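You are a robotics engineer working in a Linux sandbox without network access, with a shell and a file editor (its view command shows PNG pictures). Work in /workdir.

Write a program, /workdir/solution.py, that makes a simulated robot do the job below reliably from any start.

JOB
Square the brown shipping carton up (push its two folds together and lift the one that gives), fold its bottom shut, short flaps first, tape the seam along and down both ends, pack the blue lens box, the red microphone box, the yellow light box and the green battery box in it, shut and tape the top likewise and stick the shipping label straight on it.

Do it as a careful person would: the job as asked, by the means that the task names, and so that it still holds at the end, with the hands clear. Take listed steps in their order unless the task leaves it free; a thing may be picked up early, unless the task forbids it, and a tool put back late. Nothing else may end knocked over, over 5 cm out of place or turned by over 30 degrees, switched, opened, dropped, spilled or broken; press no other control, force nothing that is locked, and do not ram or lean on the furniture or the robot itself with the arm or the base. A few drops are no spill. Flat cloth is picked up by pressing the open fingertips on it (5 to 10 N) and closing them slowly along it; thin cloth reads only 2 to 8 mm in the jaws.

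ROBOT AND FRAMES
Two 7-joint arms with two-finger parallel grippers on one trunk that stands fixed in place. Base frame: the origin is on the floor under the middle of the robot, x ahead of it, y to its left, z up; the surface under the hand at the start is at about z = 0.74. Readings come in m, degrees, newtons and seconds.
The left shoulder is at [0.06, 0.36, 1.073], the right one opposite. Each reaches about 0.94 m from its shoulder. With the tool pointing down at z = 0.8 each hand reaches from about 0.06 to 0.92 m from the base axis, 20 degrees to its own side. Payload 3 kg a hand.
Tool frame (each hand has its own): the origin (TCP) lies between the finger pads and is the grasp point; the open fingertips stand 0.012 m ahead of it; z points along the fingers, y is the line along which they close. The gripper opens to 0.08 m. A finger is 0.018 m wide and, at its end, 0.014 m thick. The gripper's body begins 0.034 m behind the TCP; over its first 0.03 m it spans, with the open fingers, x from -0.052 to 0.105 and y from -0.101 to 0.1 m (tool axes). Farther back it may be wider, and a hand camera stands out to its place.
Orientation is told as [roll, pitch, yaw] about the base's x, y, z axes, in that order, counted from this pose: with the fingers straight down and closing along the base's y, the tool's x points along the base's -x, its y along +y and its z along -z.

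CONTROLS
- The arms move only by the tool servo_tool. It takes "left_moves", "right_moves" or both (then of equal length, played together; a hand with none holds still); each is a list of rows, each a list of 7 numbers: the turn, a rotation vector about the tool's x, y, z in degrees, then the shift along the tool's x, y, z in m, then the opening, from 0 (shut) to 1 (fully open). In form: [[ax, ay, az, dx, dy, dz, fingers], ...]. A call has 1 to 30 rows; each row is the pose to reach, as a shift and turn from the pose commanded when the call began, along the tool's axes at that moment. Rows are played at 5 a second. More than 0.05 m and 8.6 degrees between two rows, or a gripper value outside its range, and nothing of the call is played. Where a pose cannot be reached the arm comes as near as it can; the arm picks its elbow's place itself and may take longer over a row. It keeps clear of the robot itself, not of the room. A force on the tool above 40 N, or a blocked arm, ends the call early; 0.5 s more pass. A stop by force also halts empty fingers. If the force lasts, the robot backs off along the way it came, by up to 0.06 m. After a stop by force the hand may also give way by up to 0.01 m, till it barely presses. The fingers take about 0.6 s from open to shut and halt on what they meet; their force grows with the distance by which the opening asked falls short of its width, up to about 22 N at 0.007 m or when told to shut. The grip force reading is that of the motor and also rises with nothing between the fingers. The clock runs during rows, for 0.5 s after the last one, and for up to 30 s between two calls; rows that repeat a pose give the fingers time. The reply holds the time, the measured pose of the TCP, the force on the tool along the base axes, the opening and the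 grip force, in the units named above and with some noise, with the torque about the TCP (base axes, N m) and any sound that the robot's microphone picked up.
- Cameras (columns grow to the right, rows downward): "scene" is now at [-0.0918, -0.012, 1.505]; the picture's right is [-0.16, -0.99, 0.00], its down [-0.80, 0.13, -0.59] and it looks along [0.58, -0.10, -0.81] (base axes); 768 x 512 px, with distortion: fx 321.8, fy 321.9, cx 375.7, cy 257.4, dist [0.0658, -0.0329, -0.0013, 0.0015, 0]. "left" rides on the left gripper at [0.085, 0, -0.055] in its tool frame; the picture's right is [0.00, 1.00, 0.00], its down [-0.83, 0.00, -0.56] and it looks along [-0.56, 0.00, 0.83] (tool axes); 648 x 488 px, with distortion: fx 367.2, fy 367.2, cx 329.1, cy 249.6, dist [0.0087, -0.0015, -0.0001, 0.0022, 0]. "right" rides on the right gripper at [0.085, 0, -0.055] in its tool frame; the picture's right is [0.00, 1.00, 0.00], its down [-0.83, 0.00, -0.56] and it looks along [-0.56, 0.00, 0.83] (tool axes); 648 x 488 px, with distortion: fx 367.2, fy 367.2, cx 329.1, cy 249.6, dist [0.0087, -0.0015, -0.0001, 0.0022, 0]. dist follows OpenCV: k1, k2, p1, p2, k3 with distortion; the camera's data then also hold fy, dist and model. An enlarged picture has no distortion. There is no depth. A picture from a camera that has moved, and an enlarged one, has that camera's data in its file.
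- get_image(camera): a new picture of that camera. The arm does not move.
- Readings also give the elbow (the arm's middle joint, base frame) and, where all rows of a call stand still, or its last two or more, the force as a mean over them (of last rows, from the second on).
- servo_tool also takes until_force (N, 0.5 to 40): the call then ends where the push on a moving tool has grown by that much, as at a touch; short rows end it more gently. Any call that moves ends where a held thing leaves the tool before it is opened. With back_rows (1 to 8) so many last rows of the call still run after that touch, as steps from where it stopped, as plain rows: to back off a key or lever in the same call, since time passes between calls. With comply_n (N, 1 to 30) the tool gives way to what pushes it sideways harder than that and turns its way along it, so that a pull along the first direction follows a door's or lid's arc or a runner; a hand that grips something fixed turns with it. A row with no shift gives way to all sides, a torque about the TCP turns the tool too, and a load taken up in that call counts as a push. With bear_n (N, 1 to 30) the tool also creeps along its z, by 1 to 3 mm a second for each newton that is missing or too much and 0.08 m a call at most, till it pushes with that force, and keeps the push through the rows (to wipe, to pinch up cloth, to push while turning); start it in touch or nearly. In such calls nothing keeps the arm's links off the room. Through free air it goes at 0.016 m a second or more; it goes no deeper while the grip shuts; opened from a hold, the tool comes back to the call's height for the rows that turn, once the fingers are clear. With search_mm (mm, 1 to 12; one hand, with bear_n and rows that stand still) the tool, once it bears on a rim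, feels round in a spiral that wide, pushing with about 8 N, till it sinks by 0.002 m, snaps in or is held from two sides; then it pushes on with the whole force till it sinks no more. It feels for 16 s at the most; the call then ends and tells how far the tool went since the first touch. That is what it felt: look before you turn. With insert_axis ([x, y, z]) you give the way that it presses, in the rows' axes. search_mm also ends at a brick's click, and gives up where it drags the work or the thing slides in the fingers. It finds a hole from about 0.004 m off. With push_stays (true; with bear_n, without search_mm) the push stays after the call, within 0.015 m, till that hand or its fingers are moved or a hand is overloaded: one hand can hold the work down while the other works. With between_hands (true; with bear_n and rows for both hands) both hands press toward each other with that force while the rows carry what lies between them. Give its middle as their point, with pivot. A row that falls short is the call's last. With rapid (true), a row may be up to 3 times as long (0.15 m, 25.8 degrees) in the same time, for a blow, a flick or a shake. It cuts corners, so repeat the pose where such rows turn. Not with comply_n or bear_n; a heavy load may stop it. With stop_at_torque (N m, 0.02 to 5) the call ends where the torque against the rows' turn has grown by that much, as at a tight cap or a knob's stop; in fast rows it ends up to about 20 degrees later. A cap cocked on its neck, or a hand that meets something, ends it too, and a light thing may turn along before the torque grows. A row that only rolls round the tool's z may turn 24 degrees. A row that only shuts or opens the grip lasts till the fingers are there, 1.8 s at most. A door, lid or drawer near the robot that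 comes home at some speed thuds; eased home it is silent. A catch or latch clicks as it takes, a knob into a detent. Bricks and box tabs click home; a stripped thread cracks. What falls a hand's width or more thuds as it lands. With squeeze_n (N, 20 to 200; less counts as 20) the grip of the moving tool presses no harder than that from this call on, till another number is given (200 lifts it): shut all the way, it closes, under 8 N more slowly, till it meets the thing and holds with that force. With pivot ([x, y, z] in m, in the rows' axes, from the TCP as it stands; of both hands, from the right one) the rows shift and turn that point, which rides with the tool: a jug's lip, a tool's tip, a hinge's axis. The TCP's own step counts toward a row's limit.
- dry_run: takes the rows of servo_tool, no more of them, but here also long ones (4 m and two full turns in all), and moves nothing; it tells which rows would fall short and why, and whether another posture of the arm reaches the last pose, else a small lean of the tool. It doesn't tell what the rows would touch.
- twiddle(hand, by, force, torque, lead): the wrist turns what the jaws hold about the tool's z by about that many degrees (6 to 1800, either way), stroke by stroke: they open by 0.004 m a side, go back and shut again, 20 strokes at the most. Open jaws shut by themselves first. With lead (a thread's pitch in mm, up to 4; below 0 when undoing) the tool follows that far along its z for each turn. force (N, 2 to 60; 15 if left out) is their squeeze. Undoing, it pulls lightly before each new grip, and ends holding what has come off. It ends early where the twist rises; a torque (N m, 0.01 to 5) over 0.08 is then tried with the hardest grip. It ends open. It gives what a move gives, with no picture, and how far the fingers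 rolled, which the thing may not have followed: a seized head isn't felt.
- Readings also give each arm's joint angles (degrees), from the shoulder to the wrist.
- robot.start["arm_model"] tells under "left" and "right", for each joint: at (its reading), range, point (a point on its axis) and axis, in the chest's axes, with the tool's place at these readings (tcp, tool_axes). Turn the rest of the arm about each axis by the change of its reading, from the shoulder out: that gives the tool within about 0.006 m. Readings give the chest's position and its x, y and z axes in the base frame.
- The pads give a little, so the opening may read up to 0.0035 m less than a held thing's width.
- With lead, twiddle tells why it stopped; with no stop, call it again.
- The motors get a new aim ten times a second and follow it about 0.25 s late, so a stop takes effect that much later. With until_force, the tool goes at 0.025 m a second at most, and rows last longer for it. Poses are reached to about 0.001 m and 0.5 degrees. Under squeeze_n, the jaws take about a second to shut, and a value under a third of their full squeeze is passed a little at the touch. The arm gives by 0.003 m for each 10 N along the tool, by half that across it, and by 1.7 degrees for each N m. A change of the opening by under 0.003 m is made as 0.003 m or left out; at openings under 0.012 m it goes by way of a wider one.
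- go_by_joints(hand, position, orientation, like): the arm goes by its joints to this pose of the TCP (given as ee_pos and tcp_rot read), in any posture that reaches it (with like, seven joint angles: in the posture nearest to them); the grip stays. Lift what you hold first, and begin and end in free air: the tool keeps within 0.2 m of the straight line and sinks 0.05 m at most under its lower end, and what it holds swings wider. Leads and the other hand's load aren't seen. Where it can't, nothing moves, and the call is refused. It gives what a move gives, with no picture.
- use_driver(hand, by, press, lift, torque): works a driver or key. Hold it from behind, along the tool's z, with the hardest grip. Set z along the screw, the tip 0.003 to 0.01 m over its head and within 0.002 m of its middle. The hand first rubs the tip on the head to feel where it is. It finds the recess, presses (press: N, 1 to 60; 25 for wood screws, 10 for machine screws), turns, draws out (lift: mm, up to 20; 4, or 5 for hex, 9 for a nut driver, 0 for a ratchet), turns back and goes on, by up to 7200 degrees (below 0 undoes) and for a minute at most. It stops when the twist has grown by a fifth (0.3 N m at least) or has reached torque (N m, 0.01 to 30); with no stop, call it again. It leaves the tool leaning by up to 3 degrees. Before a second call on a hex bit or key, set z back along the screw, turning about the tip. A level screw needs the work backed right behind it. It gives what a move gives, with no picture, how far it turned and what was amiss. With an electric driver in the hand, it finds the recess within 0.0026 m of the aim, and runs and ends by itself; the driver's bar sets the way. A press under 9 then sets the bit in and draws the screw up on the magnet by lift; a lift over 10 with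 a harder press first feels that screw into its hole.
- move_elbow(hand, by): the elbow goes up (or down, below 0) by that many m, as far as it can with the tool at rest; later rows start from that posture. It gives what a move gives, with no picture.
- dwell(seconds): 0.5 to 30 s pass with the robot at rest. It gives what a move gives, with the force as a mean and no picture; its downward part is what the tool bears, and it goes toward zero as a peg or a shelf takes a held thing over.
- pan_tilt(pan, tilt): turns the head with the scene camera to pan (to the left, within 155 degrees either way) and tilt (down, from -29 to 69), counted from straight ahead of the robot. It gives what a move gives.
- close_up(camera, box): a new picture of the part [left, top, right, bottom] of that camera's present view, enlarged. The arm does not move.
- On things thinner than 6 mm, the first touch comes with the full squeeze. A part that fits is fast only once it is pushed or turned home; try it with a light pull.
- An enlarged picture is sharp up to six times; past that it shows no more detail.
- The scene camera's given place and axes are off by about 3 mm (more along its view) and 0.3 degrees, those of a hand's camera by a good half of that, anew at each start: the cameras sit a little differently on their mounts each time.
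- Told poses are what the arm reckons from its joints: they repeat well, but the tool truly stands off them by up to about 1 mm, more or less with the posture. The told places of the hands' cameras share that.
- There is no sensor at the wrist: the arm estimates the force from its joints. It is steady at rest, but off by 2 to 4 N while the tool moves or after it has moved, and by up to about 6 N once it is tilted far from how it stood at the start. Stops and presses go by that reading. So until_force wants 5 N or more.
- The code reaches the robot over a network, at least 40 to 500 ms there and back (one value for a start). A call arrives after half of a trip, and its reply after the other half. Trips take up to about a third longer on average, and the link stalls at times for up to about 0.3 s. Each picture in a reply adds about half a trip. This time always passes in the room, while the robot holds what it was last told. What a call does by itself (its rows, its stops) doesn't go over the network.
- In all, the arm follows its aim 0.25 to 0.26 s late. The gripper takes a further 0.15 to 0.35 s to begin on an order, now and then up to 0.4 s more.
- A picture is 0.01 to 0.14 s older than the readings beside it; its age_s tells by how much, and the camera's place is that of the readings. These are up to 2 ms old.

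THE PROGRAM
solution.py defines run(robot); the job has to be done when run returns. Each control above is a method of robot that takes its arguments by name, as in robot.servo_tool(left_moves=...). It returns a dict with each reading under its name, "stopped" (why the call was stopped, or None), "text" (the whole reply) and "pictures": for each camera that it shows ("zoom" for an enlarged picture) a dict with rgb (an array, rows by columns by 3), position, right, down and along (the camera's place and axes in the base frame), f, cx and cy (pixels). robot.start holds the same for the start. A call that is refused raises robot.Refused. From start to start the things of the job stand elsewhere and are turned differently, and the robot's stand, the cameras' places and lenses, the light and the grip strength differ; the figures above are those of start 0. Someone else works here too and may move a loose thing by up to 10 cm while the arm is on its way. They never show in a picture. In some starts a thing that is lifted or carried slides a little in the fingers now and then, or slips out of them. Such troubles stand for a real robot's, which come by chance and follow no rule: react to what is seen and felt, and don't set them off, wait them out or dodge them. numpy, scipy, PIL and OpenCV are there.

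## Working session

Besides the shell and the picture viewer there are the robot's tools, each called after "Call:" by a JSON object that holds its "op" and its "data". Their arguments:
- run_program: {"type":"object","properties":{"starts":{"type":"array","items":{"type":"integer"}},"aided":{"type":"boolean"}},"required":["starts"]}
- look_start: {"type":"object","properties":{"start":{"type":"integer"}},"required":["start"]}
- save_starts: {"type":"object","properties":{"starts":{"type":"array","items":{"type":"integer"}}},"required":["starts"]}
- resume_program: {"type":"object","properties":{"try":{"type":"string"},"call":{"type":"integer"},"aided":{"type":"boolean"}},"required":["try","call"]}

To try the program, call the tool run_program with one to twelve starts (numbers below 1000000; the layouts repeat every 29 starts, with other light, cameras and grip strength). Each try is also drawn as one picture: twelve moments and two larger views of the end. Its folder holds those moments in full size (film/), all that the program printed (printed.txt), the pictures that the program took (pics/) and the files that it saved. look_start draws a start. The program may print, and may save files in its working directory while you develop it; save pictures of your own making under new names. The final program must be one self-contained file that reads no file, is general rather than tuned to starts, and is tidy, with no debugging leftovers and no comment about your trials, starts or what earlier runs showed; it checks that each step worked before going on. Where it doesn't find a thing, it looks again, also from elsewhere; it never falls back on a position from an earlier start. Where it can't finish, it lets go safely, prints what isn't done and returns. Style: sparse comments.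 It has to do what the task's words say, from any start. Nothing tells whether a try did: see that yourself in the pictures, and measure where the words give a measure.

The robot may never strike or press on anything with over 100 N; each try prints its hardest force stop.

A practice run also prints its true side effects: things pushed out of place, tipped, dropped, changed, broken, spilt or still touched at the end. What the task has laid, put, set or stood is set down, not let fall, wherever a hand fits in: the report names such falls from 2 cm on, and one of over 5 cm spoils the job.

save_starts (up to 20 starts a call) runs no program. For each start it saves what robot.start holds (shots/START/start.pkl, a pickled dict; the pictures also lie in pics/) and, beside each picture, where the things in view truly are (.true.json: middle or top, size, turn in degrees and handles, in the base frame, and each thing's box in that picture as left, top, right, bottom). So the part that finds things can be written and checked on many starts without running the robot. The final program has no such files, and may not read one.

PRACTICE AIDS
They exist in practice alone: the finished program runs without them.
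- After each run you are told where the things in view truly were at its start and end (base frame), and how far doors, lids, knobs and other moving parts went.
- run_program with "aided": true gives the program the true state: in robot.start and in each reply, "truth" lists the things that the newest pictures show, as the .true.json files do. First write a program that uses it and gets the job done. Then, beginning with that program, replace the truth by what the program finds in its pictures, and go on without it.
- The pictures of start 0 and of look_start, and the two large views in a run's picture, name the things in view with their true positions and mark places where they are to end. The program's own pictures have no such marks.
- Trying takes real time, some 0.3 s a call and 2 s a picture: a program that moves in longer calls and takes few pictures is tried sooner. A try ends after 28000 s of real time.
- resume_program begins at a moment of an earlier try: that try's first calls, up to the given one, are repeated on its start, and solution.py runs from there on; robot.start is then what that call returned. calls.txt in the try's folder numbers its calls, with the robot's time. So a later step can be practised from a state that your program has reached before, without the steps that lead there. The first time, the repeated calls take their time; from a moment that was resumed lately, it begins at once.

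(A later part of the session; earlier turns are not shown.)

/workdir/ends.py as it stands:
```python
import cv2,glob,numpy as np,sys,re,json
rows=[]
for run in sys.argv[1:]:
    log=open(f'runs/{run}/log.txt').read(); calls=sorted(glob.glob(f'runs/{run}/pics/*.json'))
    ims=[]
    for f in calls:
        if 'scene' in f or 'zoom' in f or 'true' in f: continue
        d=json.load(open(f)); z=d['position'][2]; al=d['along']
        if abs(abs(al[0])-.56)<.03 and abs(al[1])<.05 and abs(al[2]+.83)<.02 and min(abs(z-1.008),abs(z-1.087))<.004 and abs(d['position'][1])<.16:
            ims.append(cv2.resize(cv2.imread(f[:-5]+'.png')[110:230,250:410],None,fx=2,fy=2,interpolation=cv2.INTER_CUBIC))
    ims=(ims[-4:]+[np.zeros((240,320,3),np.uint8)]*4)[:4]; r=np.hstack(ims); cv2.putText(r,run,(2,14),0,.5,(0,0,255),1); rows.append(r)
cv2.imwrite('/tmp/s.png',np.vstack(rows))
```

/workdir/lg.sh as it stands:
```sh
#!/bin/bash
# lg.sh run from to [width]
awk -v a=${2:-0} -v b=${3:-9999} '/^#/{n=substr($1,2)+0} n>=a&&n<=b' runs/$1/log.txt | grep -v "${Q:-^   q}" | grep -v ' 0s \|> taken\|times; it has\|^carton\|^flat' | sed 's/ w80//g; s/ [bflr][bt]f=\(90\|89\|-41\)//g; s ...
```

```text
truly, at the end (base frame, m): brown shipping carton middle [0.55, 0.12, 0.792], turned 0.0 degrees; blue lens box middle [0.478, 0.051, 0.769], turned 177.0 degrees; brown shipping carton inside top [0.549, 0.039, 0.748], turned 0.0 degrees; red microphone box middle [0.556, 0.037, 0.759], turned -90.0 degrees; yellow light box middle [0.554, 0.069, 0.79], turned -90.0 degrees; green battery box middle [0.553, -0.001, 0.789], turned 1.0 degrees; shipping label middle [0.524, -0.001, 0.845], turned -89.0 degrees; brown shipping carton back top flap middle [0.552, -0.003, 0.843], turned to 90.1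 degrees (shut 90.0, open 0.0); brown shipping carton front top flap middle [0.549, 0.08, 0.843], turned to 90.2 degrees (shut 90.0, open 0.0); brown shipping carton back wall middle [0.552, -0.043, 0.792], turned to 91.2 degrees (shut 90.0, open 0.0); brown shipping carton right top flap middle [0.622, 0.037, 0.839], turned to 89.9 degrees (shut 90.0, open 0.0); brown shipping carton left top flap middle [0.48, 0.04, 0.839], turned to 89.9 degrees (shut 90.0, open 0.0); shallow goods tray middle [0.576, 0.289, 0.747], turned -95.0 degrees; red tape gun middle [0.536, -0.329, 0.779], turned -5.0 degrees; brown shipping carton right wall middle [0.663, 0.038, 0.792], turned to 88.8 degrees (shut 90.0, open 0.0); brown shipping carton back bottom flap middle [0.552, -0.003, 0.742], turned to 90.0 degrees (shut 90.0, open 0.0)
truly, parts that move: brown shipping carton back wall turns from 90 (shut) to 0 (open) degrees: 178 at the start, 45 to 178 on the way, 91.2 at the end; brown shipping carton back bottom flap turns from 90 (shut) to 0 (open) degrees: 0 at the start, 0 to 90.4 on the way, 90 at the end; brown shipping carton back top flap turns from 90 (shut) to 0 (open) degrees: 0 at the start, -83.6 to 90.3 on the way, 90.1 at the end; brown shipping carton left bottom flap turns from 90 (shut) to 0 (open) degrees: 0 at the start, 0 to 172 on the way, 89.7 at the end; brown shipping carton left wall turns from 90 (shut) to 0 (open) degrees: 2 at the start, 2 to 135 on the way, 88.8 at the end; brown shipping carton front bottom flap turns from 90 (shut) to 0 (open) degrees: 0 at the start, 0 to 90.4 on the way, 90 at the end; brown shipping carton right bottom flap turns from 90 (shut) to 0 (open) degrees: -0 at the start, -0 to 172 on the way, 89.8 at the end; brown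 shipping carton right wall turns from 90 (shut) to 0 (open) degrees: 2 at the start, 2 to 135 on the way, 88.8 at the end
The carton is packed, taped and labelled.

start 307: the program ran to its end; ended at 695 s after 334 calls; force stops 0; side effects: none; picture: runs/075_start307/film.png
truly, at the start (base frame, m): brown shipping carton middle [0.557, 0.113, 0.742], turned -99.0 degrees; blue lens box middle [0.612, 0.415, 0.766], turned -86.0 degrees; brown shipping carton inside top [0.513, 0.12, 0.823], turned -99.0 degrees; red microphone box middle [0.586, 0.327, 0.76], turned -2.0 degrees; yellow light box middle [0.479, 0.417, 0.759], turned 3.0 degrees; green battery box middle [0.462, 0.327, 0.758], turned -5.0 degrees; shipping label middle [0.603, -0.369, 0.825], turned -90.0 degrees; brown shipping carton back top flap middle [0.624, -0.059, 0.751], turned to 0.0 degrees (shut 90.0, open 0.0); red tape gun middle [0.542, -0.244, 0.779], turned 0.0 degrees; brown shipping carton back wall middle [0.533, -0.045, 0.751], turned to 178.0 degrees (shut 90.0, open 0.0); label feeder middle [0.629, -0.369, 0.787], turned -90.0 degrees; carton leaflet middle [0.897, 0.1, 0.873], turned -109.0 degrees; brown shipping carton front top flap middle [0.648, 0.099, 0.742], turned to 0.0 degrees (shut 90.0, open 0.0); shallow goods tray middle [0.534, 0.373, 0.747], turned -90.0 degrees; brown shipping carton left top flap middle [0.648, 0.129, 0.748], turned to 0.0 degrees (shut 90.0, open 0.0); packing tool board middle [0.543, -0.307, 0.745], turned -90.0 degrees
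truly, at the end (base frame, m): brown shipping carton middle [0.533, 0.123, 0.792], turned -2.0 degrees; blue lens box middle [0.46, 0.055, 0.769], turned 176.0 degrees; brown shipping carton inside top [0.53, 0.041, 0.748], turned -2.0 degrees; red microphone box middle [0.536, 0.038, 0.759], turned -91.0 degrees; yellow light box middle [0.535, 0.07, 0.79], turned -92.0 degrees; green battery box middle [0.532, 0.002, 0.789], turned -1.0 degrees; shipping label middle [0.507, 0.002, 0.845], turned -91.0 degrees; brown shipping carton back top flap middle [0.531, -0.001, 0.843], turned to 90.0 degrees (shut 90.0, open 0.0); brown shipping carton front top flap middle [0.531, 0.082, 0.843], turned to 90.1 degrees (shut 90.0, open 0.0); brown shipping carton back wall middle [0.53, -0.041, 0.792], turned to 91.2 degrees (shut 90.0, open 0.0); red tape gun middle [0.547, -0.246, 0.779], turned 0.0 degrees; brown shipping carton right top flap middle [0.602, 0.037, 0.839], turned to 89.8 degrees (shut 90.0, open 0.0); brown shipping carton left top flap middle [0.46, 0.044, 0.839], turned to 89.8 degrees (shut 90.0, open 0.0); brown shipping carton right wall middle [0.643, 0.037, 0.792], turned to 88.8 degrees (shut 90.0, open 0.0); shallow goods tray middle [0.534, 0.373, 0.747], turned -90.0 degrees; brown shipping carton back bottom flap middle [0.531, -0.001, 0.742], turned to 90.0 degrees (shut 90.0, open 0.0)
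truly, parts that move: brown shipping carton back top flap turns from 90 (shut) to 0 (open) degrees: 0 at the start, -83.7 to 90.3 on the way, 90 at the end; brown shipping carton back wall turns from 90 (shut) to 0 (open) degrees: 178 at the start, 45 to 178 on the way, 91.2 at the end; brown shipping carton front top flap turns from 90 (shut) to 0 (open) degrees: 0 at the start, -83.1 to 90.2 on the way, 90.1 at the end; brown shipping carton left top flap turns from 90 (shut) to 0 (open) degrees: 0 at the start, 0 to 111.2 on the way, 89.8 at the end; brown shipping carton left bottom flap turns from 90 (shut) to 0 (open) degrees: 0 at the start, 0 to 172 on the way, 89.7 at the end; brown shipping carton right wall turns from 90 (shut) to 0 (open) degrees: 2 at the start, 2 to 135 on the way, 88.8 at the end; brown shipping carton left wall turns from 90 (shut) to 0 (open) degrees: 2 at the start, 2 to 135 on the way, 88.8 at the end; brown shipping carton right bottom flap turns from 90 (shut) to 0 (open) degrees: -0 at the start, -0 to 172 on the way, 89.7 at the end
The carton is packed, taped and labelled.

start 308: the program ran to its end; ended at 650 s after 340 calls; force stops 0; side effects: none; picture: runs/075_start308/film.png
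truly, at the start (base frame, m): brown shipping carton middle [0.448, 0.054, 0.742], turned -86.0 degrees; blue lens box middle [0.524, 0.366, 0.766], turned -87.0 degrees; brown shipping carton inside top [0.404, 0.051, 0.823], turned -86.0 degrees; red microphone box middle [0.497, 0.279, 0.76], turned -3.0 degrees; yellow light box middle [0.391, 0.37, 0.759], turned 2.0 degrees; green battery box middle [0.373, 0.28, 0.758], turned -6.0 degrees; shipping label middle [0.504, -0.418, 0.825], turned -91.0 degrees; shallow goods tray middle [0.446, 0.325, 0.747], turned -91.0 degrees; brown shipping carton back bottom flap middle [0.369, -0.112, 0.751], turned to 0.0 degrees (shut 90.0, open 0.0); brown shipping carton back wall middle [0.46, -0.106, 0.751], turned to 178.0 degrees (shut 90.0, open 0.0); brown shipping carton front bottom flap middle [0.357, 0.047, 0.742], turned to 0.0 degrees (shut 90.0, open 0.0); brown shipping carton back top flap middle [0.551, -0.099, 0.751], turned to 0.0 degrees (shut 90.0, open 0.0); brown shipping carton left bottom flap middle [0.359, 0.078, 0.748], turned to 0.0 degrees (shut 90.0, open 0.0); brown shipping carton left wall middle [0.446, 0.084, 0.748], turned to 2.0 degrees (shut 90.0, open 0.0); brown shipping carton front top flap middle [0.539, 0.06, 0.742], turned to 0.0 degrees (shut 90.0, open 0.0); brown shipping carton left top flap middle [0.533, 0.09, 0.748], turned to 0.0 degrees (shut 90.0, open 0.0)
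truly, at the end (base frame, m): brown shipping carton middle [0.424, 0.172, 0.792], turned 0.0 degrees; blue lens box middle [0.353, 0.102, 0.769], turned 178.0 degrees; brown shipping carton inside top [0.424, 0.091, 0.748], turned 0.0 degrees; red microphone box middle [0.431, 0.088, 0.759], turned -90.0 degrees; yellow light box middle [0.429, 0.119, 0.79], turned -90.0 degrees; green battery box middle [0.427, 0.049, 0.789], turned 0.0 degrees; shipping label middle [0.398, 0.051, 0.845], turned -90.0 degrees; brown shipping carton back top flap middle [0.428, 0.049, 0.843], turned to 90.0 degrees (shut 90.0, open 0.0); brown shipping carton front top flap middle [0.424, 0.132, 0.843], turned to 89.9 degrees (shut 90.0, open 0.0); brown shipping carton back wall middle [0.428, 0.009, 0.792], turned to 91.2 degrees (shut 90.0, open 0.0); brown shipping carton right top flap middle [0.497, 0.09, 0.839], turned to 89.7 degrees (shut 90.0, open 0.0); brown shipping carton left top flap middle [0.355, 0.091, 0.839], turned to 89.7 degrees (shut 90.0, open 0.0); shallow goods tray middle [0.446, 0.325, 0.747], turned -91.0 degrees; red tape gun middle [0.448, -0.294, 0.779], turned -1.0 degrees; brown shipping carton right wall middle [0.538, 0.09, 0.792], turned to 88.8 degrees (shut 90.0, open 0.0); brown shipping carton left wall middle [0.314, 0.09, 0.792], turned to 88.8 degrees (shut 90.0, open 0.0)
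truly, parts that move: brown shipping carton back bottom flap turns from 90 (shut) to 0 (open) degrees: 0 at the start, 0 to 90.3 on the way, 90 at the end; brown shipping carton back wall turns from 90 (shut) to 0 (open) degrees: 178 at the start, 45 to 178 on the way, 91.2 at the end; brown shipping carton front bottom flap turns from 90 (shut) to 0 (open) degrees: 0 at the start, 0 to 90.4 on the way, 90 at the end; brown shipping carton back top flap turns from 90 (shut) to 0 (open) degrees: 0 at the start, -84.4 to 90.3 on the way, 90 at the end; brown shipping carton left bottom flap turns from 90 (shut) to 0 (open) degrees: 0 at the start, 0 to 172 on the way, 89.7 at the end; brown shipping carton left wall turns from 90 (shut) to 0 (open) degrees: 2 at the start, 2 to 135 on the way, 88.8 at the end; brown shipping carton front top flap turns from 90 (shut) to 0 (open) degrees: 0 at the start, -83.6 to 90 on the way, 89.9 at the end; brown shipping carton left top flap turns from 90 (shut) to 0 (open) degrees: 0 at the start, 0 to 112 on the way, 89.7 at the end
The carton is packed, taped and labelled.

start 309: the program ran to its end; ended at 659 s after 329 calls; force stops 0; side effects: none; picture: runs/075_start309/film.png
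truly, at the start (base frame, m): brown shipping carton middle [0.465, 0.145, 0.742], turned -90.0 degrees; blue lens box middle [0.558, 0.437, 0.766], turned -86.0 degrees; brown shipping carton inside top [0.42, 0.145, 0.823], turned -90.0 degrees; red microphone box middle [0.532, 0.349, 0.76], turned -2.0 degrees; yellow light box middle [0.425, 0.439, 0.759], turned 3.0 degrees; green battery box middle [0.408, 0.349, 0.758], turned -5.0 degrees; shipping label middle [0.55, -0.347, 0.825], turned -90.0 degrees; shallow goods tray middle [0.48, 0.395, 0.747], turned -90.0 degrees; brown shipping carton back top flap middle [0.556, -0.015, 0.751], turned to 0.0 degrees (shut 90.0, open 0.0); brown shipping carton back wall middle [0.465, -0.015, 0.751], turned to 178.0 degrees (shut 90.0, open 0.0); carton leaflet middle [0.79, 0.05, 0.873], turned -90.0 degrees; brown shipping carton front top flap middle [0.556, 0.145, 0.742], turned to 0.0 degrees (shut 90.0, open 0.0); brown shipping carton left top flap middle [0.552, 0.175, 0.748], turned to 0.0 degrees (shut 90.0, open 0.0); brown shipping carton left wall middle [0.465, 0.175, 0.748], turned to 2.0 degrees (shut 90.0, open 0.0); brown shipping carton back bottom flap middle [0.374, -0.015, 0.751], turned to 0.0 degrees (shut 90.0, open 0.0); brown shipping carton front bottom flap middle [0.374, 0.145, 0.742], turned to 0.0 degrees (shut 90.0, open 0.0)
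truly, at the end (base frame, m): brown shipping carton middle [0.472, 0.151, 0.792], turned 0.0 degrees; blue lens box middle [0.4, 0.082, 0.769], turned 176.0 degrees; brown shipping carton inside top [0.472, 0.07, 0.748], turned 0.0 degrees; red microphone box middle [0.478, 0.068, 0.759], turned -89.0 degrees; yellow light box middle [0.476, 0.1, 0.79], turned -89.0 degrees; green battery box middle [0.474, 0.032, 0.789], turned 0.0 degrees; shipping label middle [0.448, 0.03, 0.845], turned -90.0 degrees; brown shipping carton front top flap middle [0.472, 0.111, 0.843], turned to 90.2 degrees (shut 90.0, open 0.0); brown shipping carton back top flap middle [0.475, 0.028, 0.843], turned to 90.1 degrees (shut 90.0, open 0.0); brown shipping carton back wall middle [0.475, -0.012, 0.792], turned to 91.2 degrees (shut 90.0, open 0.0); red tape gun middle [0.493, -0.223, 0.779], turned 0.0 degrees; brown shipping carton right top flap middle [0.544, 0.069, 0.839], turned to 89.9 degrees (shut 90.0, open 0.0); brown shipping carton left top flap middle [0.402, 0.07, 0.839], turned to 89.9 degrees (shut 90.0, open 0.0); shallow goods tray middle [0.48, 0.395, 0.747], turned -90.0 degrees; brown shipping carton right wall middle [0.585, 0.069, 0.792], turned to 88.8 degrees (shut 90.0, open 0.0); brown shipping carton left wall middle [0.361, 0.069, 0.792], turned to 88.8 degrees (shut 90.0, open 0.0)
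truly, parts that move: brown shipping carton back top flap turns from 90 (shut) to 0 (open) degrees: 0 at the start, -83.5 to 90.3 on the way, 90.1 at the end; brown shipping carton back wall turns from 90 (shut) to 0 (open) degrees: 178 at the start, 45 to 178 on the way, 91.2 at the end; brown shipping carton front top flap turns from 90 (shut) to 0 (open) degrees: 0 at the start, -83.5 to 90.3 on the way, 90.2 at the end; brown shipping carton left top flap turns from 90 (shut) to 0 (open) degrees: 0 at the start, 0 to 111.9 on the way, 89.9 at the end; brown shipping carton left wall turns from 90 (shut) to 0 (open) degrees: 2 at the start, 2 to 135 on the way, 88.8 at the end; brown shipping carton back bottom flap turns from 90 (shut) to 0 (open) degrees: 0 at the start, 0 to 90.4 on the way, 90 at the end; brown shipping carton front bottom flap turns from 90 (shut) to 0 (open) degrees: 0 at the start, 0 to 90.4 on the way, 90 at the end; brown shipping carton right top flap turns from 90 (shut) to 0 (open) degrees: -0 at the start, -0 to 111.6 on the way, 89.9 at the end
The carton is packed, taped and labelled.

start 310: the program ran to its end; ended at 622 s after 326 calls; force stops 0; side effects: none; picture: runs/075_start310/film.png
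truly, at the start (base frame, m): brown shipping carton middle [0.49, -0.016, 0.742], turned -76.0 degrees; blue lens box middle [0.568, 0.277, 0.766], turned -88.0 degrees; brown shipping carton inside top [0.447, -0.027, 0.823], turned -76.0 degrees; red microphone box middle [0.538, 0.19, 0.76], turned -4.0 degrees; yellow light box middle [0.435, 0.284, 0.759], turned 1.0 degrees; green battery box middle [0.414, 0.195, 0.758], turned -7.0 degrees; shipping label middle [0.53, -0.506, 0.825], turned -92.0 degrees; brown shipping carton back wall middle [0.528, -0.171, 0.751], turned to 178.0 degrees (shut 90.0, open 0.0); brown shipping carton back bottom flap middle [0.44, -0.193, 0.751], turned to 0.0 degrees (shut 90.0, open 0.0); red tape gun middle [0.474, -0.38, 0.779], turned -2.0 degrees; brown shipping carton back top flap middle [0.617, -0.15, 0.751], turned to 0.0 degrees (shut 90.0, open 0.0); shallow goods tray middle [0.488, 0.238, 0.747], turned -92.0 degrees; packing tool board middle [0.473, -0.442, 0.745], turned -92.0 degrees; brown shipping carton front bottom flap middle [0.401, -0.038, 0.742], turned to 0.0 degrees (shut 90.0, open 0.0); label feeder middle [0.556, -0.507, 0.787], turned -92.0 degrees; brown shipping carton left wall middle [0.483, 0.013, 0.748], turned to 2.0 degrees (shut 90.0, open 0.0)
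truly, at the end (base frame, m): brown shipping carton middle [0.532, 0.096, 0.792], turned 0.0 degrees; blue lens box middle [0.461, 0.027, 0.769], turned 178.0 degrees; brown shipping carton inside top [0.532, 0.014, 0.748], turned 0.0 degrees; red microphone box middle [0.538, 0.013, 0.759], turned -90.0 degrees; yellow light box middle [0.536, 0.043, 0.79], turned -90.0 degrees; green battery box middle [0.535, -0.026, 0.789], turned 0.0 degrees; shipping label middle [0.507, -0.025, 0.845], turned -90.0 degrees; brown shipping carton back top flap middle [0.535, -0.027, 0.843], turned to 90.1 degrees (shut 90.0, open 0.0); brown shipping carton front top flap middle [0.532, 0.055, 0.843], turned to 90.2 degrees (shut 90.0, open 0.0); brown shipping carton back wall middle [0.535, -0.068, 0.792], turned to 91.3 degrees (shut 90.0, open 0.0); brown shipping carton right top flap middle [0.605, 0.013, 0.839], turned to 89.9 degrees (shut 90.0, open 0.0); brown shipping carton left top flap middle [0.462, 0.015, 0.839], turned to 89.9 degrees (shut 90.0, open 0.0); shallow goods tray middle [0.488, 0.238, 0.747], turned -92.0 degrees; brown shipping carton right wall middle [0.645, 0.014, 0.792], turned to 88.7 degrees (shut 90.0, open 0.0); brown shipping carton back bottom flap middle [0.535, -0.027, 0.742], turned to 90.0 degrees (shut 90.0, open 0.0); brown shipping carton left wall middle [0.422, 0.014, 0.792], turned to 88.7 degrees (shut 90.0, open 0.0)
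truly, parts that move: brown shipping carton back wall turns from 90 (shut) to 0 (open) degrees: 178 at the start, 45 to 178 on the way, 91.3 at the end; brown shipping carton back bottom flap turns from 90 (shut) to 0 (open) degrees: 0 at the start, 0 to 90.3 on the way, 90 at the end; brown shipping carton back top flap turns from 90 (shut) to 0 (open) degrees: 0 at the start, -83.1 to 90.3 on the way, 90.1 at the end; brown shipping carton front bottom flap turns from 90 (shut) to 0 (open) degrees: 0 at the start, 0 to 90.4 on the way, 90 at the end; brown shipping carton left wall turns from 90 (shut) to 0 (open) degrees: 2 at the start, 2 to 135 on the way, 88.7 at the end; brown shipping carton left top flap turns from 90 (shut) to 0 (open) degrees: 0 at the start, 0 to 110.8 on the way, 89.9 at the end; brown shipping carton right bottom flap turns from 90 (shut) to 0 (open) degrees: -0 at the start, -0 to 172 on the way, 89.9 at the end; brown shipping carton right wall turns from 90 (shut) to 0 (open) degrees: 2 at the start, 2 to 135 on the way, 88.7 at the end
The carton is packed, taped and labelled.

start 311: the program ran to its end; ended at 697 s after 318 calls; force stops 0; side effects: none; picture: runs/075_start311/film.png
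truly, at the start (base frame, m): brown shipping carton middle [0.606, 0.091, 0.742], turned -99.0 degrees; blue lens box middle [0.71, 0.377, 0.766], turned -87.0 degrees; brown shipping carton inside top [0.562, 0.098, 0.823], turned -99.0 degrees; red microphone box middle [0.683, 0.289, 0.76], turned -3.0 degrees; yellow light box middle [0.577, 0.38, 0.759], turned 2.0 degrees; green battery box middle [0.559, 0.29, 0.758], turned -6.0 degrees; shipping label middle [0.695, -0.407, 0.825], turned -91.0 degrees; shallow goods tray middle [0.632, 0.336, 0.747], turned -91.0 degrees; brown shipping carton back wall middle [0.581, -0.067, 0.751], turned to 178.0 degrees (shut 90.0, open 0.0); brown shipping carton back top flap middle [0.671, -0.081, 0.751], turned to 0.0 degrees (shut 90.0, open 0.0); brown shipping carton back bottom flap middle [0.491, -0.052, 0.751], turned to 0.0 degrees (shut 90.0, open 0.0); red tape gun middle [0.636, -0.282, 0.779], turned -1.0 degrees; brown shipping carton front top flap middle [0.696, 0.077, 0.742], turned to 0.0 degrees (shut 90.0, open 0.0); brown shipping carton left wall middle [0.611, 0.121, 0.748], turned to 2.0 degrees (shut 90.0, open 0.0); brown shipping carton left bottom flap middle [0.525, 0.135, 0.748], turned to 0.0 degrees (shut 90.0, open 0.0); brown shipping carton front bottom flap middle [0.516, 0.105, 0.742], turned to 0.0 degrees (shut 90.0, open 0.0)
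truly, at the end (base frame, m): brown shipping carton middle [0.547, 0.121, 0.792], turned -1.0 degrees; blue lens box middle [0.475, 0.052, 0.769], turned -4.0 degrees; brown shipping carton inside top [0.546, 0.039, 0.748], turned -1.0 degrees; red microphone box middle [0.552, 0.038, 0.759], turned -90.0 degrees; yellow light box middle [0.55, 0.07, 0.79], turned -90.0 degrees; green battery box middle [0.548, 0.002, 0.789], turned 0.0 degrees; shipping label middle [0.521, -0.001, 0.845], turned -90.0 degrees; brown shipping carton front top flap middle [0.547, 0.08, 0.843], turned to 90.2 degrees (shut 90.0, open 0.0); brown shipping carton back top flap middle [0.549, -0.002, 0.843], turned to 90.1 degrees (shut 90.0, open 0.0); brown shipping carton back wall middle [0.548, -0.043, 0.792], turned to 91.1 degrees (shut 90.0, open 0.0); brown shipping carton right top flap middle [0.619, 0.038, 0.839], turned to 89.9 degrees (shut 90.0, open 0.0); brown shipping carton left top flap middle [0.477, 0.041, 0.839], turned to 89.9 degrees (shut 90.0, open 0.0); red tape gun middle [0.64, -0.283, 0.779], turned -1.0 degrees; shallow goods tray middle [0.632, 0.336, 0.747], turned -91.0 degrees; brown shipping carton right wall middle [0.66, 0.038, 0.792], turned to 88.9 degrees (shut 90.0, open 0.0); brown shipping carton front bottom flap middle [0.547, 0.08, 0.742], turned to 90.0 degrees (shut 90.0, open 0.0)
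truly, parts that move: brown shipping carton back wall turns from 90 (shut) to 0 (open) degrees: 178 at the start, 45 to 178 on the way, 91.1 at the end; brown shipping carton back top flap turns from 90 (shut) to 0 (open) degrees: 0 at the start, -83.5 to 90.3 on the way, 90.1 at the end; brown shipping carton back bottom flap turns from 90 (shut) to 0 (open) degrees: 0 at the start, 0 to 90.4 on the way, 90 at the end; brown shipping carton front top flap turns from 90 (shut) to 0 (open) degrees: 0 at the start, -84.4 to 90.3 on the way, 90.2 at the end; brown shipping carton left wall turns from 90 (shut) to 0 (open) degrees: 2 at the start, 2 to 135 on the way, 88.9 at the end; brown shipping carton left bottom flap turns from 90 (shut) to 0 (open) degrees: 0 at the start, 0 to 172 on the way, 89.7 at the end; brown shipping carton front bottom flap turns from 90 (shut) to 0 (open) degrees: 0 at the start, 0 to 90.4 on the way, 90 at the end; brown shipping carton left top flap turns from 90 (shut) to 0 (open) degrees: 0 at the start, 0 to 113.2 on the way, 89.9 at the end
The carton is packed, taped and labelled.

start 312: the program ran to its end; ended at 669 s after 334 calls; force stops 0; side effects: none; picture: runs/075_start312/film.png
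truly, at the start (base frame, m): brown shipping carton middle [0.5, 0.129, 0.742], turned -86.0 degrees; blue lens box middle [0.594, 0.415, 0.766], turned -89.0 degrees; brown shipping carton inside top [0.456, 0.126, 0.823], turned -86.0 degrees; red microphone box middle [0.562, 0.329, 0.76], turned -5.0 degrees; yellow light box middle [0.461, 0.425, 0.759], turned 0.0 degrees; green battery box middle [0.439, 0.336, 0.758], turned -8.0 degrees; shipping label middle [0.538, -0.367, 0.825], turned -93.0 degrees; brown shipping carton back top flap middle [0.603, -0.024, 0.751], turned to 0.0 degrees (shut 90.0, open 0.0); red tape gun middle [0.486, -0.239, 0.779], turned -3.0 degrees; brown shipping carton back wall middle [0.512, -0.031, 0.751], turned to 178.0 degrees (shut 90.0, open 0.0); shallow goods tray middle [0.513, 0.378, 0.747], turned -93.0 degrees; label feeder middle [0.564, -0.368, 0.787], turned -93.0 degrees; brown shipping carton back bottom flap middle [0.421, -0.037, 0.751], turned to 0.0 degrees (shut 90.0, open 0.0); brown shipping carton front top flap middle [0.592, 0.135, 0.742], turned to 0.0 degrees (shut 90.0, open 0.0); packing tool board middle [0.482, -0.301, 0.745], turned -93.0 degrees; brown shipping carton left top flap middle [0.585, 0.165, 0.748], turned to 0.0 degrees (shut 90.0, open 0.0)
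truly, at the end (base frame, m): brown shipping carton middle [0.549, 0.122, 0.792], turned 0.0 degrees; blue lens box middle [0.475, 0.051, 0.769], turned 176.0 degrees; brown shipping carton inside top [0.548, 0.04, 0.748], turned 0.0 degrees; red microphone box middle [0.553, 0.037, 0.759], turned -90.0 degrees; yellow light box middle [0.551, 0.068, 0.79], turned -90.0 degrees; green battery box middle [0.55, 0.001, 0.789], turned 1.0 degrees; shipping label middle [0.523, 0.001, 0.845], turned -91.0 degrees; brown shipping carton front top flap middle [0.548, 0.081, 0.843], turned to 90.2 degrees (shut 90.0, open 0.0); brown shipping carton back top flap middle [0.551, -0.001, 0.843], turned to 90.1 degrees (shut 90.0, open 0.0); brown shipping carton back wall middle [0.55, -0.042, 0.792], turned to 91.2 degrees (shut 90.0, open 0.0); red tape gun middle [0.488, -0.242, 0.779], turned -3.0 degrees; brown shipping carton right top flap middle [0.621, 0.039, 0.839], turned to 89.9 degrees (shut 90.0, open 0.0); brown shipping carton left top flap middle [0.478, 0.041, 0.839], turned to 89.9 degrees (shut 90.0, open 0.0); brown shipping carton right wall middle [0.661, 0.039, 0.792], turned to 88.8 degrees (shut 90.0, open 0.0); brown shipping carton left wall middle [0.438, 0.041, 0.792], turned to 88.8 degrees (shut 90.0, open 0.0); brown shipping carton front bottom flap middle [0.548, 0.081, 0.742], turned to 90.0 degrees (shut 90.0, open 0.0)
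truly, parts that move: brown shipping carton back top flap turns from 90 (shut) to 0 (open) degrees: 0 at the start, -83.1 to 90.3 on the way, 90.1 at the end; brown shipping carton back wall turns from 90 (shut) to 0 (open) degrees: 178 at the start, 45 to 178 on the way, 91.2 at the end; brown shipping carton back bottom flap turns from 90 (shut) to 0 (open) degrees: 0 at the start, 0 to 90.4 on the way, 90 at the end; brown shipping carton front top flap turns from 90 (shut) to 0 (open) degrees: 0 at the start, -83.6 to 90.3 on the way, 90.2 at the end; brown shipping carton left top flap turns from 90 (shut) to 0 (open) degrees: 0 at the start, 0 to 110.9 on the way, 89.9 at the end; brown shipping carton left bottom flap turns from 90 (shut) to 0 (open) degrees: 0 at the start, 0 to 172 on the way, 89.7 at the end; brown shipping carton right bottom flap turns from 90 (shut) to 0 (open) degrees: -0 at the start, -0 to 172 on the way, 89.9 at the end; brown shipping carton left wall turns from 90 (shut) to 0 (open) degrees: 2 at the start, 2 to 135 on the way, 88.8 at the end
The carton is packed, taped and labelled.
```

```bash
cd /workdir && cp solution.py final_075.py
sed -i "s/log=open(f'runs\/{run}\/log.txt').read(); //" ends.py && python3 ends.py 075_start{301..312} && python3 -c "
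import cv2,numpy as np
a=cv2.imread('/tmp/s.png'); a=np.hstack([a[:1440],a[1440:]]); cv2.imwrite('/tmp/s.png',cv2.resize(a,None,fx=.7,fy=.7,interpolation=cv2.INTER_AREA))"; ls runs/075_start301 runs/075_start301/film; head -5 runs/075_start301/calls.txt
```

```text
runs/075_start301:
calls.txt
film
film.png
pics
printed.txt
solution.py

runs/075_start301/film:
00_0s.png
01_20s.png
02_50s.png
03_95s.png
04_122s.png
05_152s.png
06_193s.png
07_249s.png
08_313s.png
09_440s.png
10_544s.png
11_640s.png
1 1.4 s servo_tool
2 4.8 s servo_tool
3 6.0 s pan_tilt
4 6.1 s get_image
5 6.4 s close_up
```

View /tmp/s.png

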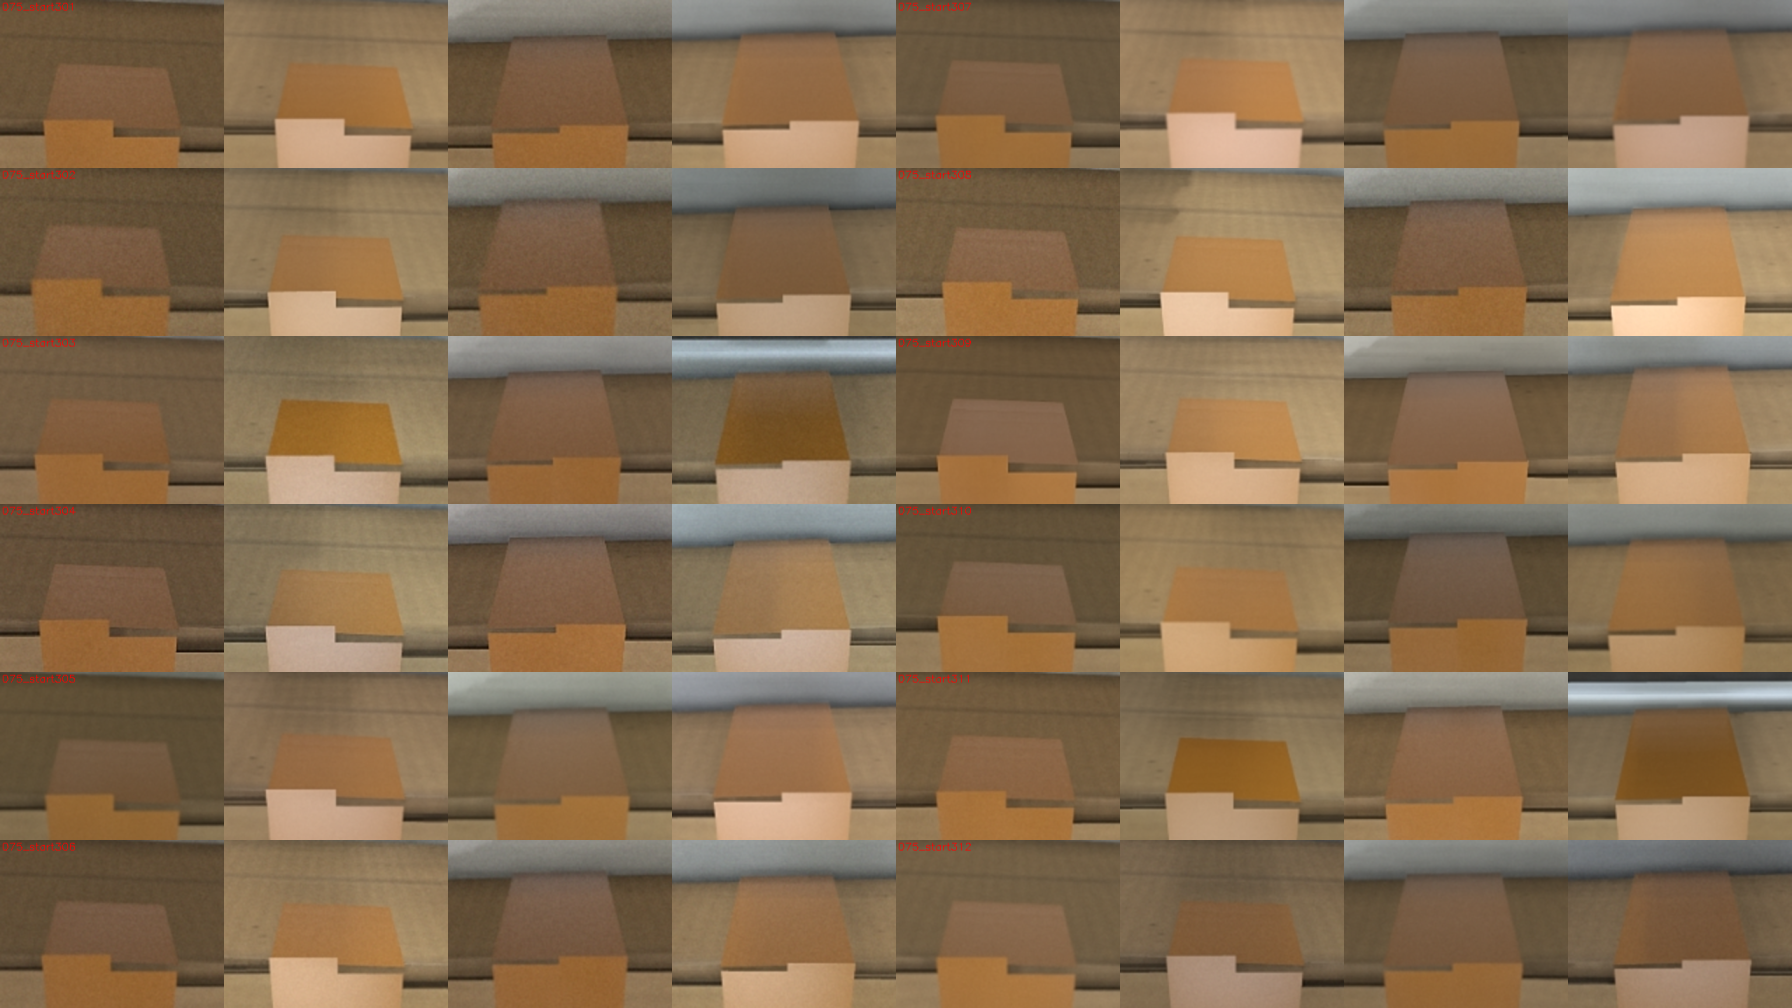

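View /workdir/runs/075_start308/film.png

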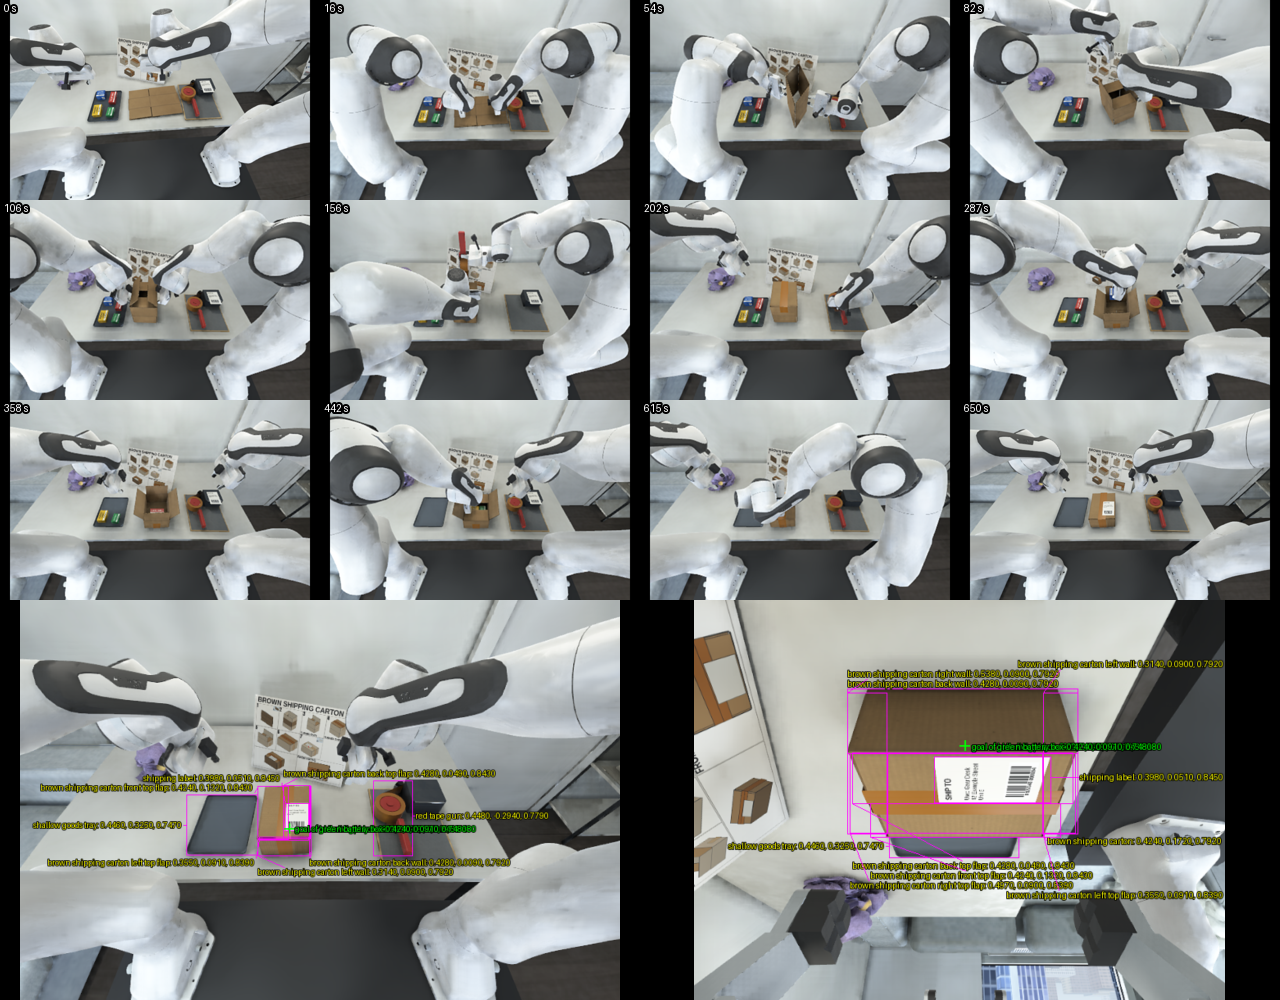

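```bash
cd /workdir && cat > tops.py <<'E'
import cv2,glob,numpy as np,sys
ims=[]
for run in sys.argv[1:]:
    f=sorted(glob.glob(f'runs/{run}/pics/*_right.png'))[-1]
    im=cv2.imread(f)[90:340,130:530].copy(); cv2.putText(im,run,(2,14),0,.5,(0,0,255),1); ims.append(im)
while len(ims)%4: ims.append(ims[0]*0)
cv2.imwrite('/tmp/t.png',np.vstack([np.hstack(ims[i:i+4]) for i in range(0,len(ims),4)]))
E
python3 tops.py 075_start{301..312}; for s in $(seq 301 312); do echo -n "$s: pics $(ls runs/075_start$s/pics/*.png | wc -l) zoom $(ls runs/075_start$s/pics/*zoom.png | wc -l) joints $(grep -c go_by runs/075_start$s/calls.txt); "; done; grep -v "s servo_tool$\|s get_image$\|s go_by_joints$\|s pan_tilt$\|s close_up$" runs/075_start3*/calls.txt | head
```

```text
301: pics 64 zoom 1 joints 16; 302: pics 64 zoom 1 joints 17; 303: pics 64 zoom 1 joints 9; 304: pics 64 zoom 2 joints 21; 305: pics 64 zoom 1 joints 16; 306: pics 64 zoom 1 joints 9; 307: pics 65 zoom 1 joints 15; 308: pics 68 zoom 1 joints 20; 309: pics 66 zoom 1 joints 20; 310: pics 66 zoom 2 joints 12; 311: pics 64 zoom 1 joints 12; 312: pics 68 zoom 3 joints 16; 
```

View /tmp/t.png

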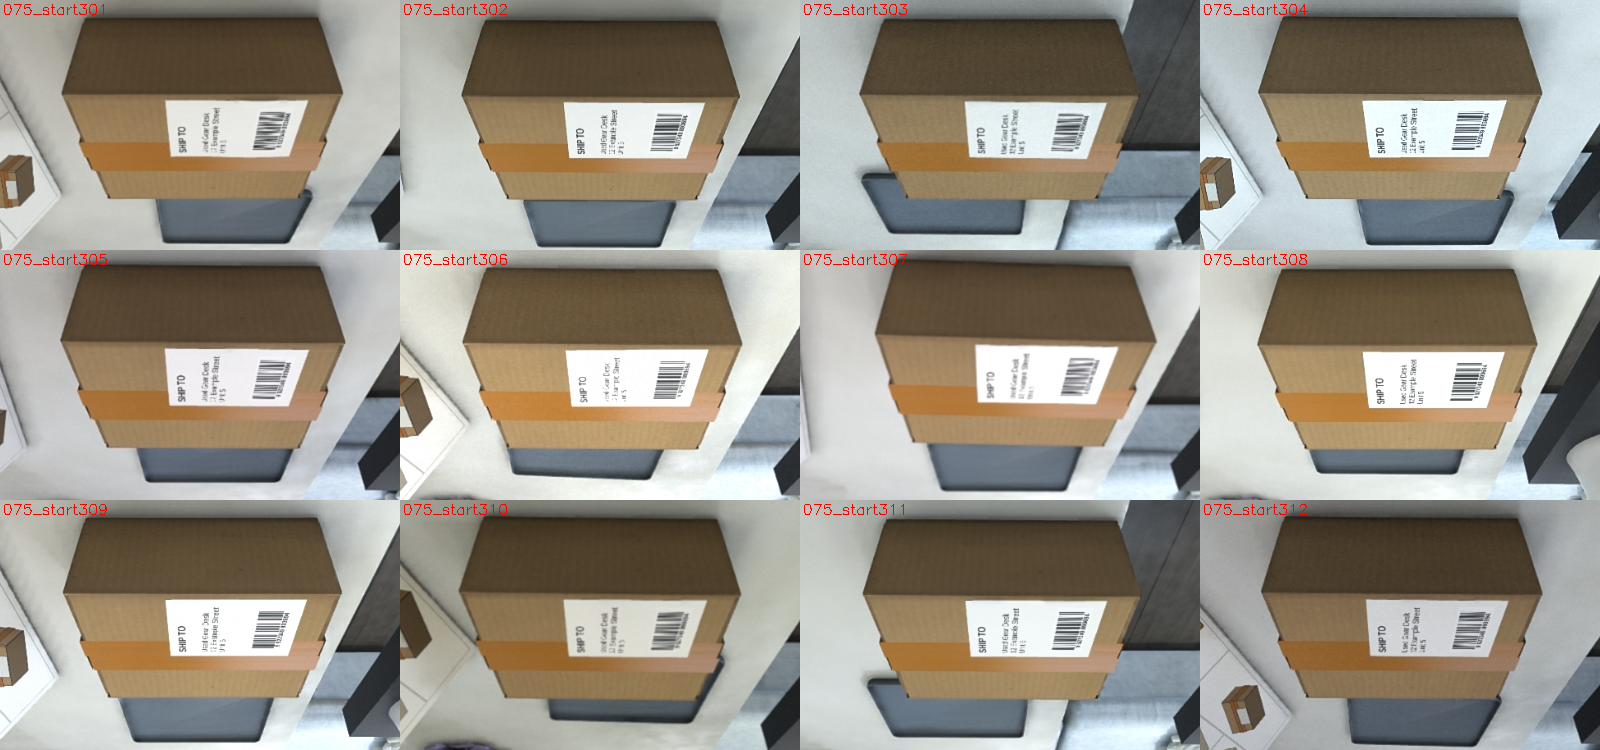

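```bash
cd /workdir && python3 - <<'E'
import cv2,glob,numpy as np
rows=[]
for run in ['075_start301','074_start122','075_start302']:
    r=sorted(glob.glob(f'runs/{run}/pics/*_right.png')); l=sorted(glob.glob(f'runs/{run}/pics/*_left.png'))
    a=cv2.resize(cv2.imread(r[-1])[170:270,280:460],None,fx=3.2,fy=3.2,interpolation=cv2.INTER_CUBIC)
    b=cv2.resize(cv2.imread(l[-1])[210:310,200:380],None,fx=3.2,fy=3.2,interpolation=cv2.INTER_CUBIC)
    c=cv2.resize(cv2.imread(r[-2])[60:400,100:560],(433,320))
    rows.append(np.hstack([c,a,b]))
cv2.imwrite('/tmp/t.png',np.vstack(rows))
E
./lg.sh 074_start122 305 330 170 | sed 's/ L\[[^]]*\] F\[[^]]*\]//'
```

```text
#305 681s lay_label:1157 R[.469,-.02,.965] F[1,3,0] w0  label[.499,-.018,.921] y-89 t57
#306 685s lay_label:1158 R[.448,-.02,.883] F[0,1,0] w0  label[.495,-.017,.865] y-89 t19
#307 688s lay_label:1159 R[.443,-.02,.87] F[4,1,3] w0  label[.492,-.018,.859] y-89 t0
#308 690s lay_label:1160 R[.443,-.02,.869] F[1,1,1] w12  label[.489,-.018,.856] y-89 t0
#309 693s lay_label:1161 R[.385,-.02,.895] F[2,2,0] w12  label[.486,-.018,.846] y-89 t0
#310 695s lay_label:1162 R[.397,.04,.955] F[1,2,0] w40 
   SEE label .73 from guess [ 2. -0. -0.] err [-1.1 -1.4 -.8] 
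#312 697s park:697 R[.397,.04,.955] F[1,2,0] w40 
#313 699s press_label:1173 R[.485,-.02,.945] F[-1,1,0] 
#314 702s press_label:1175 R[.485,-.019,.865] F[-1,1,0] 
#315 705s press_label:1176 R[.484,-.019,.865] F[-2,0,-1] 
#316 707s press_label:1175 R[.484,-.019,.865] F[-1,0,-2] w42 
#317 710s press_label:1176 R[.484,-.019,.865] F[-1,1,-1] w42 
#318 712s press_label:1175 R[.484,-.019,.865] F[-1,1,-1] w0 
#319 715s press_label:1176 R[.484,-.019,.865] F[0,1,-1] w0 
#320 717s press_label:1177 R[.484,-.02,.966] F[0,0,0] w0 
#321 719s seek:676 R[.514,-.17,1.033] F[-1,1,1] 
#322 721s seek:676 R[.514,-.17,1.033] F[-1,0,0] 
   SEE carton .89 from guess [-1. -0. -0.] err [-.4 -.7  .3] (array([90, 90, 90, 90]), 1.3)
   SEE label .83 from guess [0. 0. 0.] err [-.8 -.9 -.5] 
```

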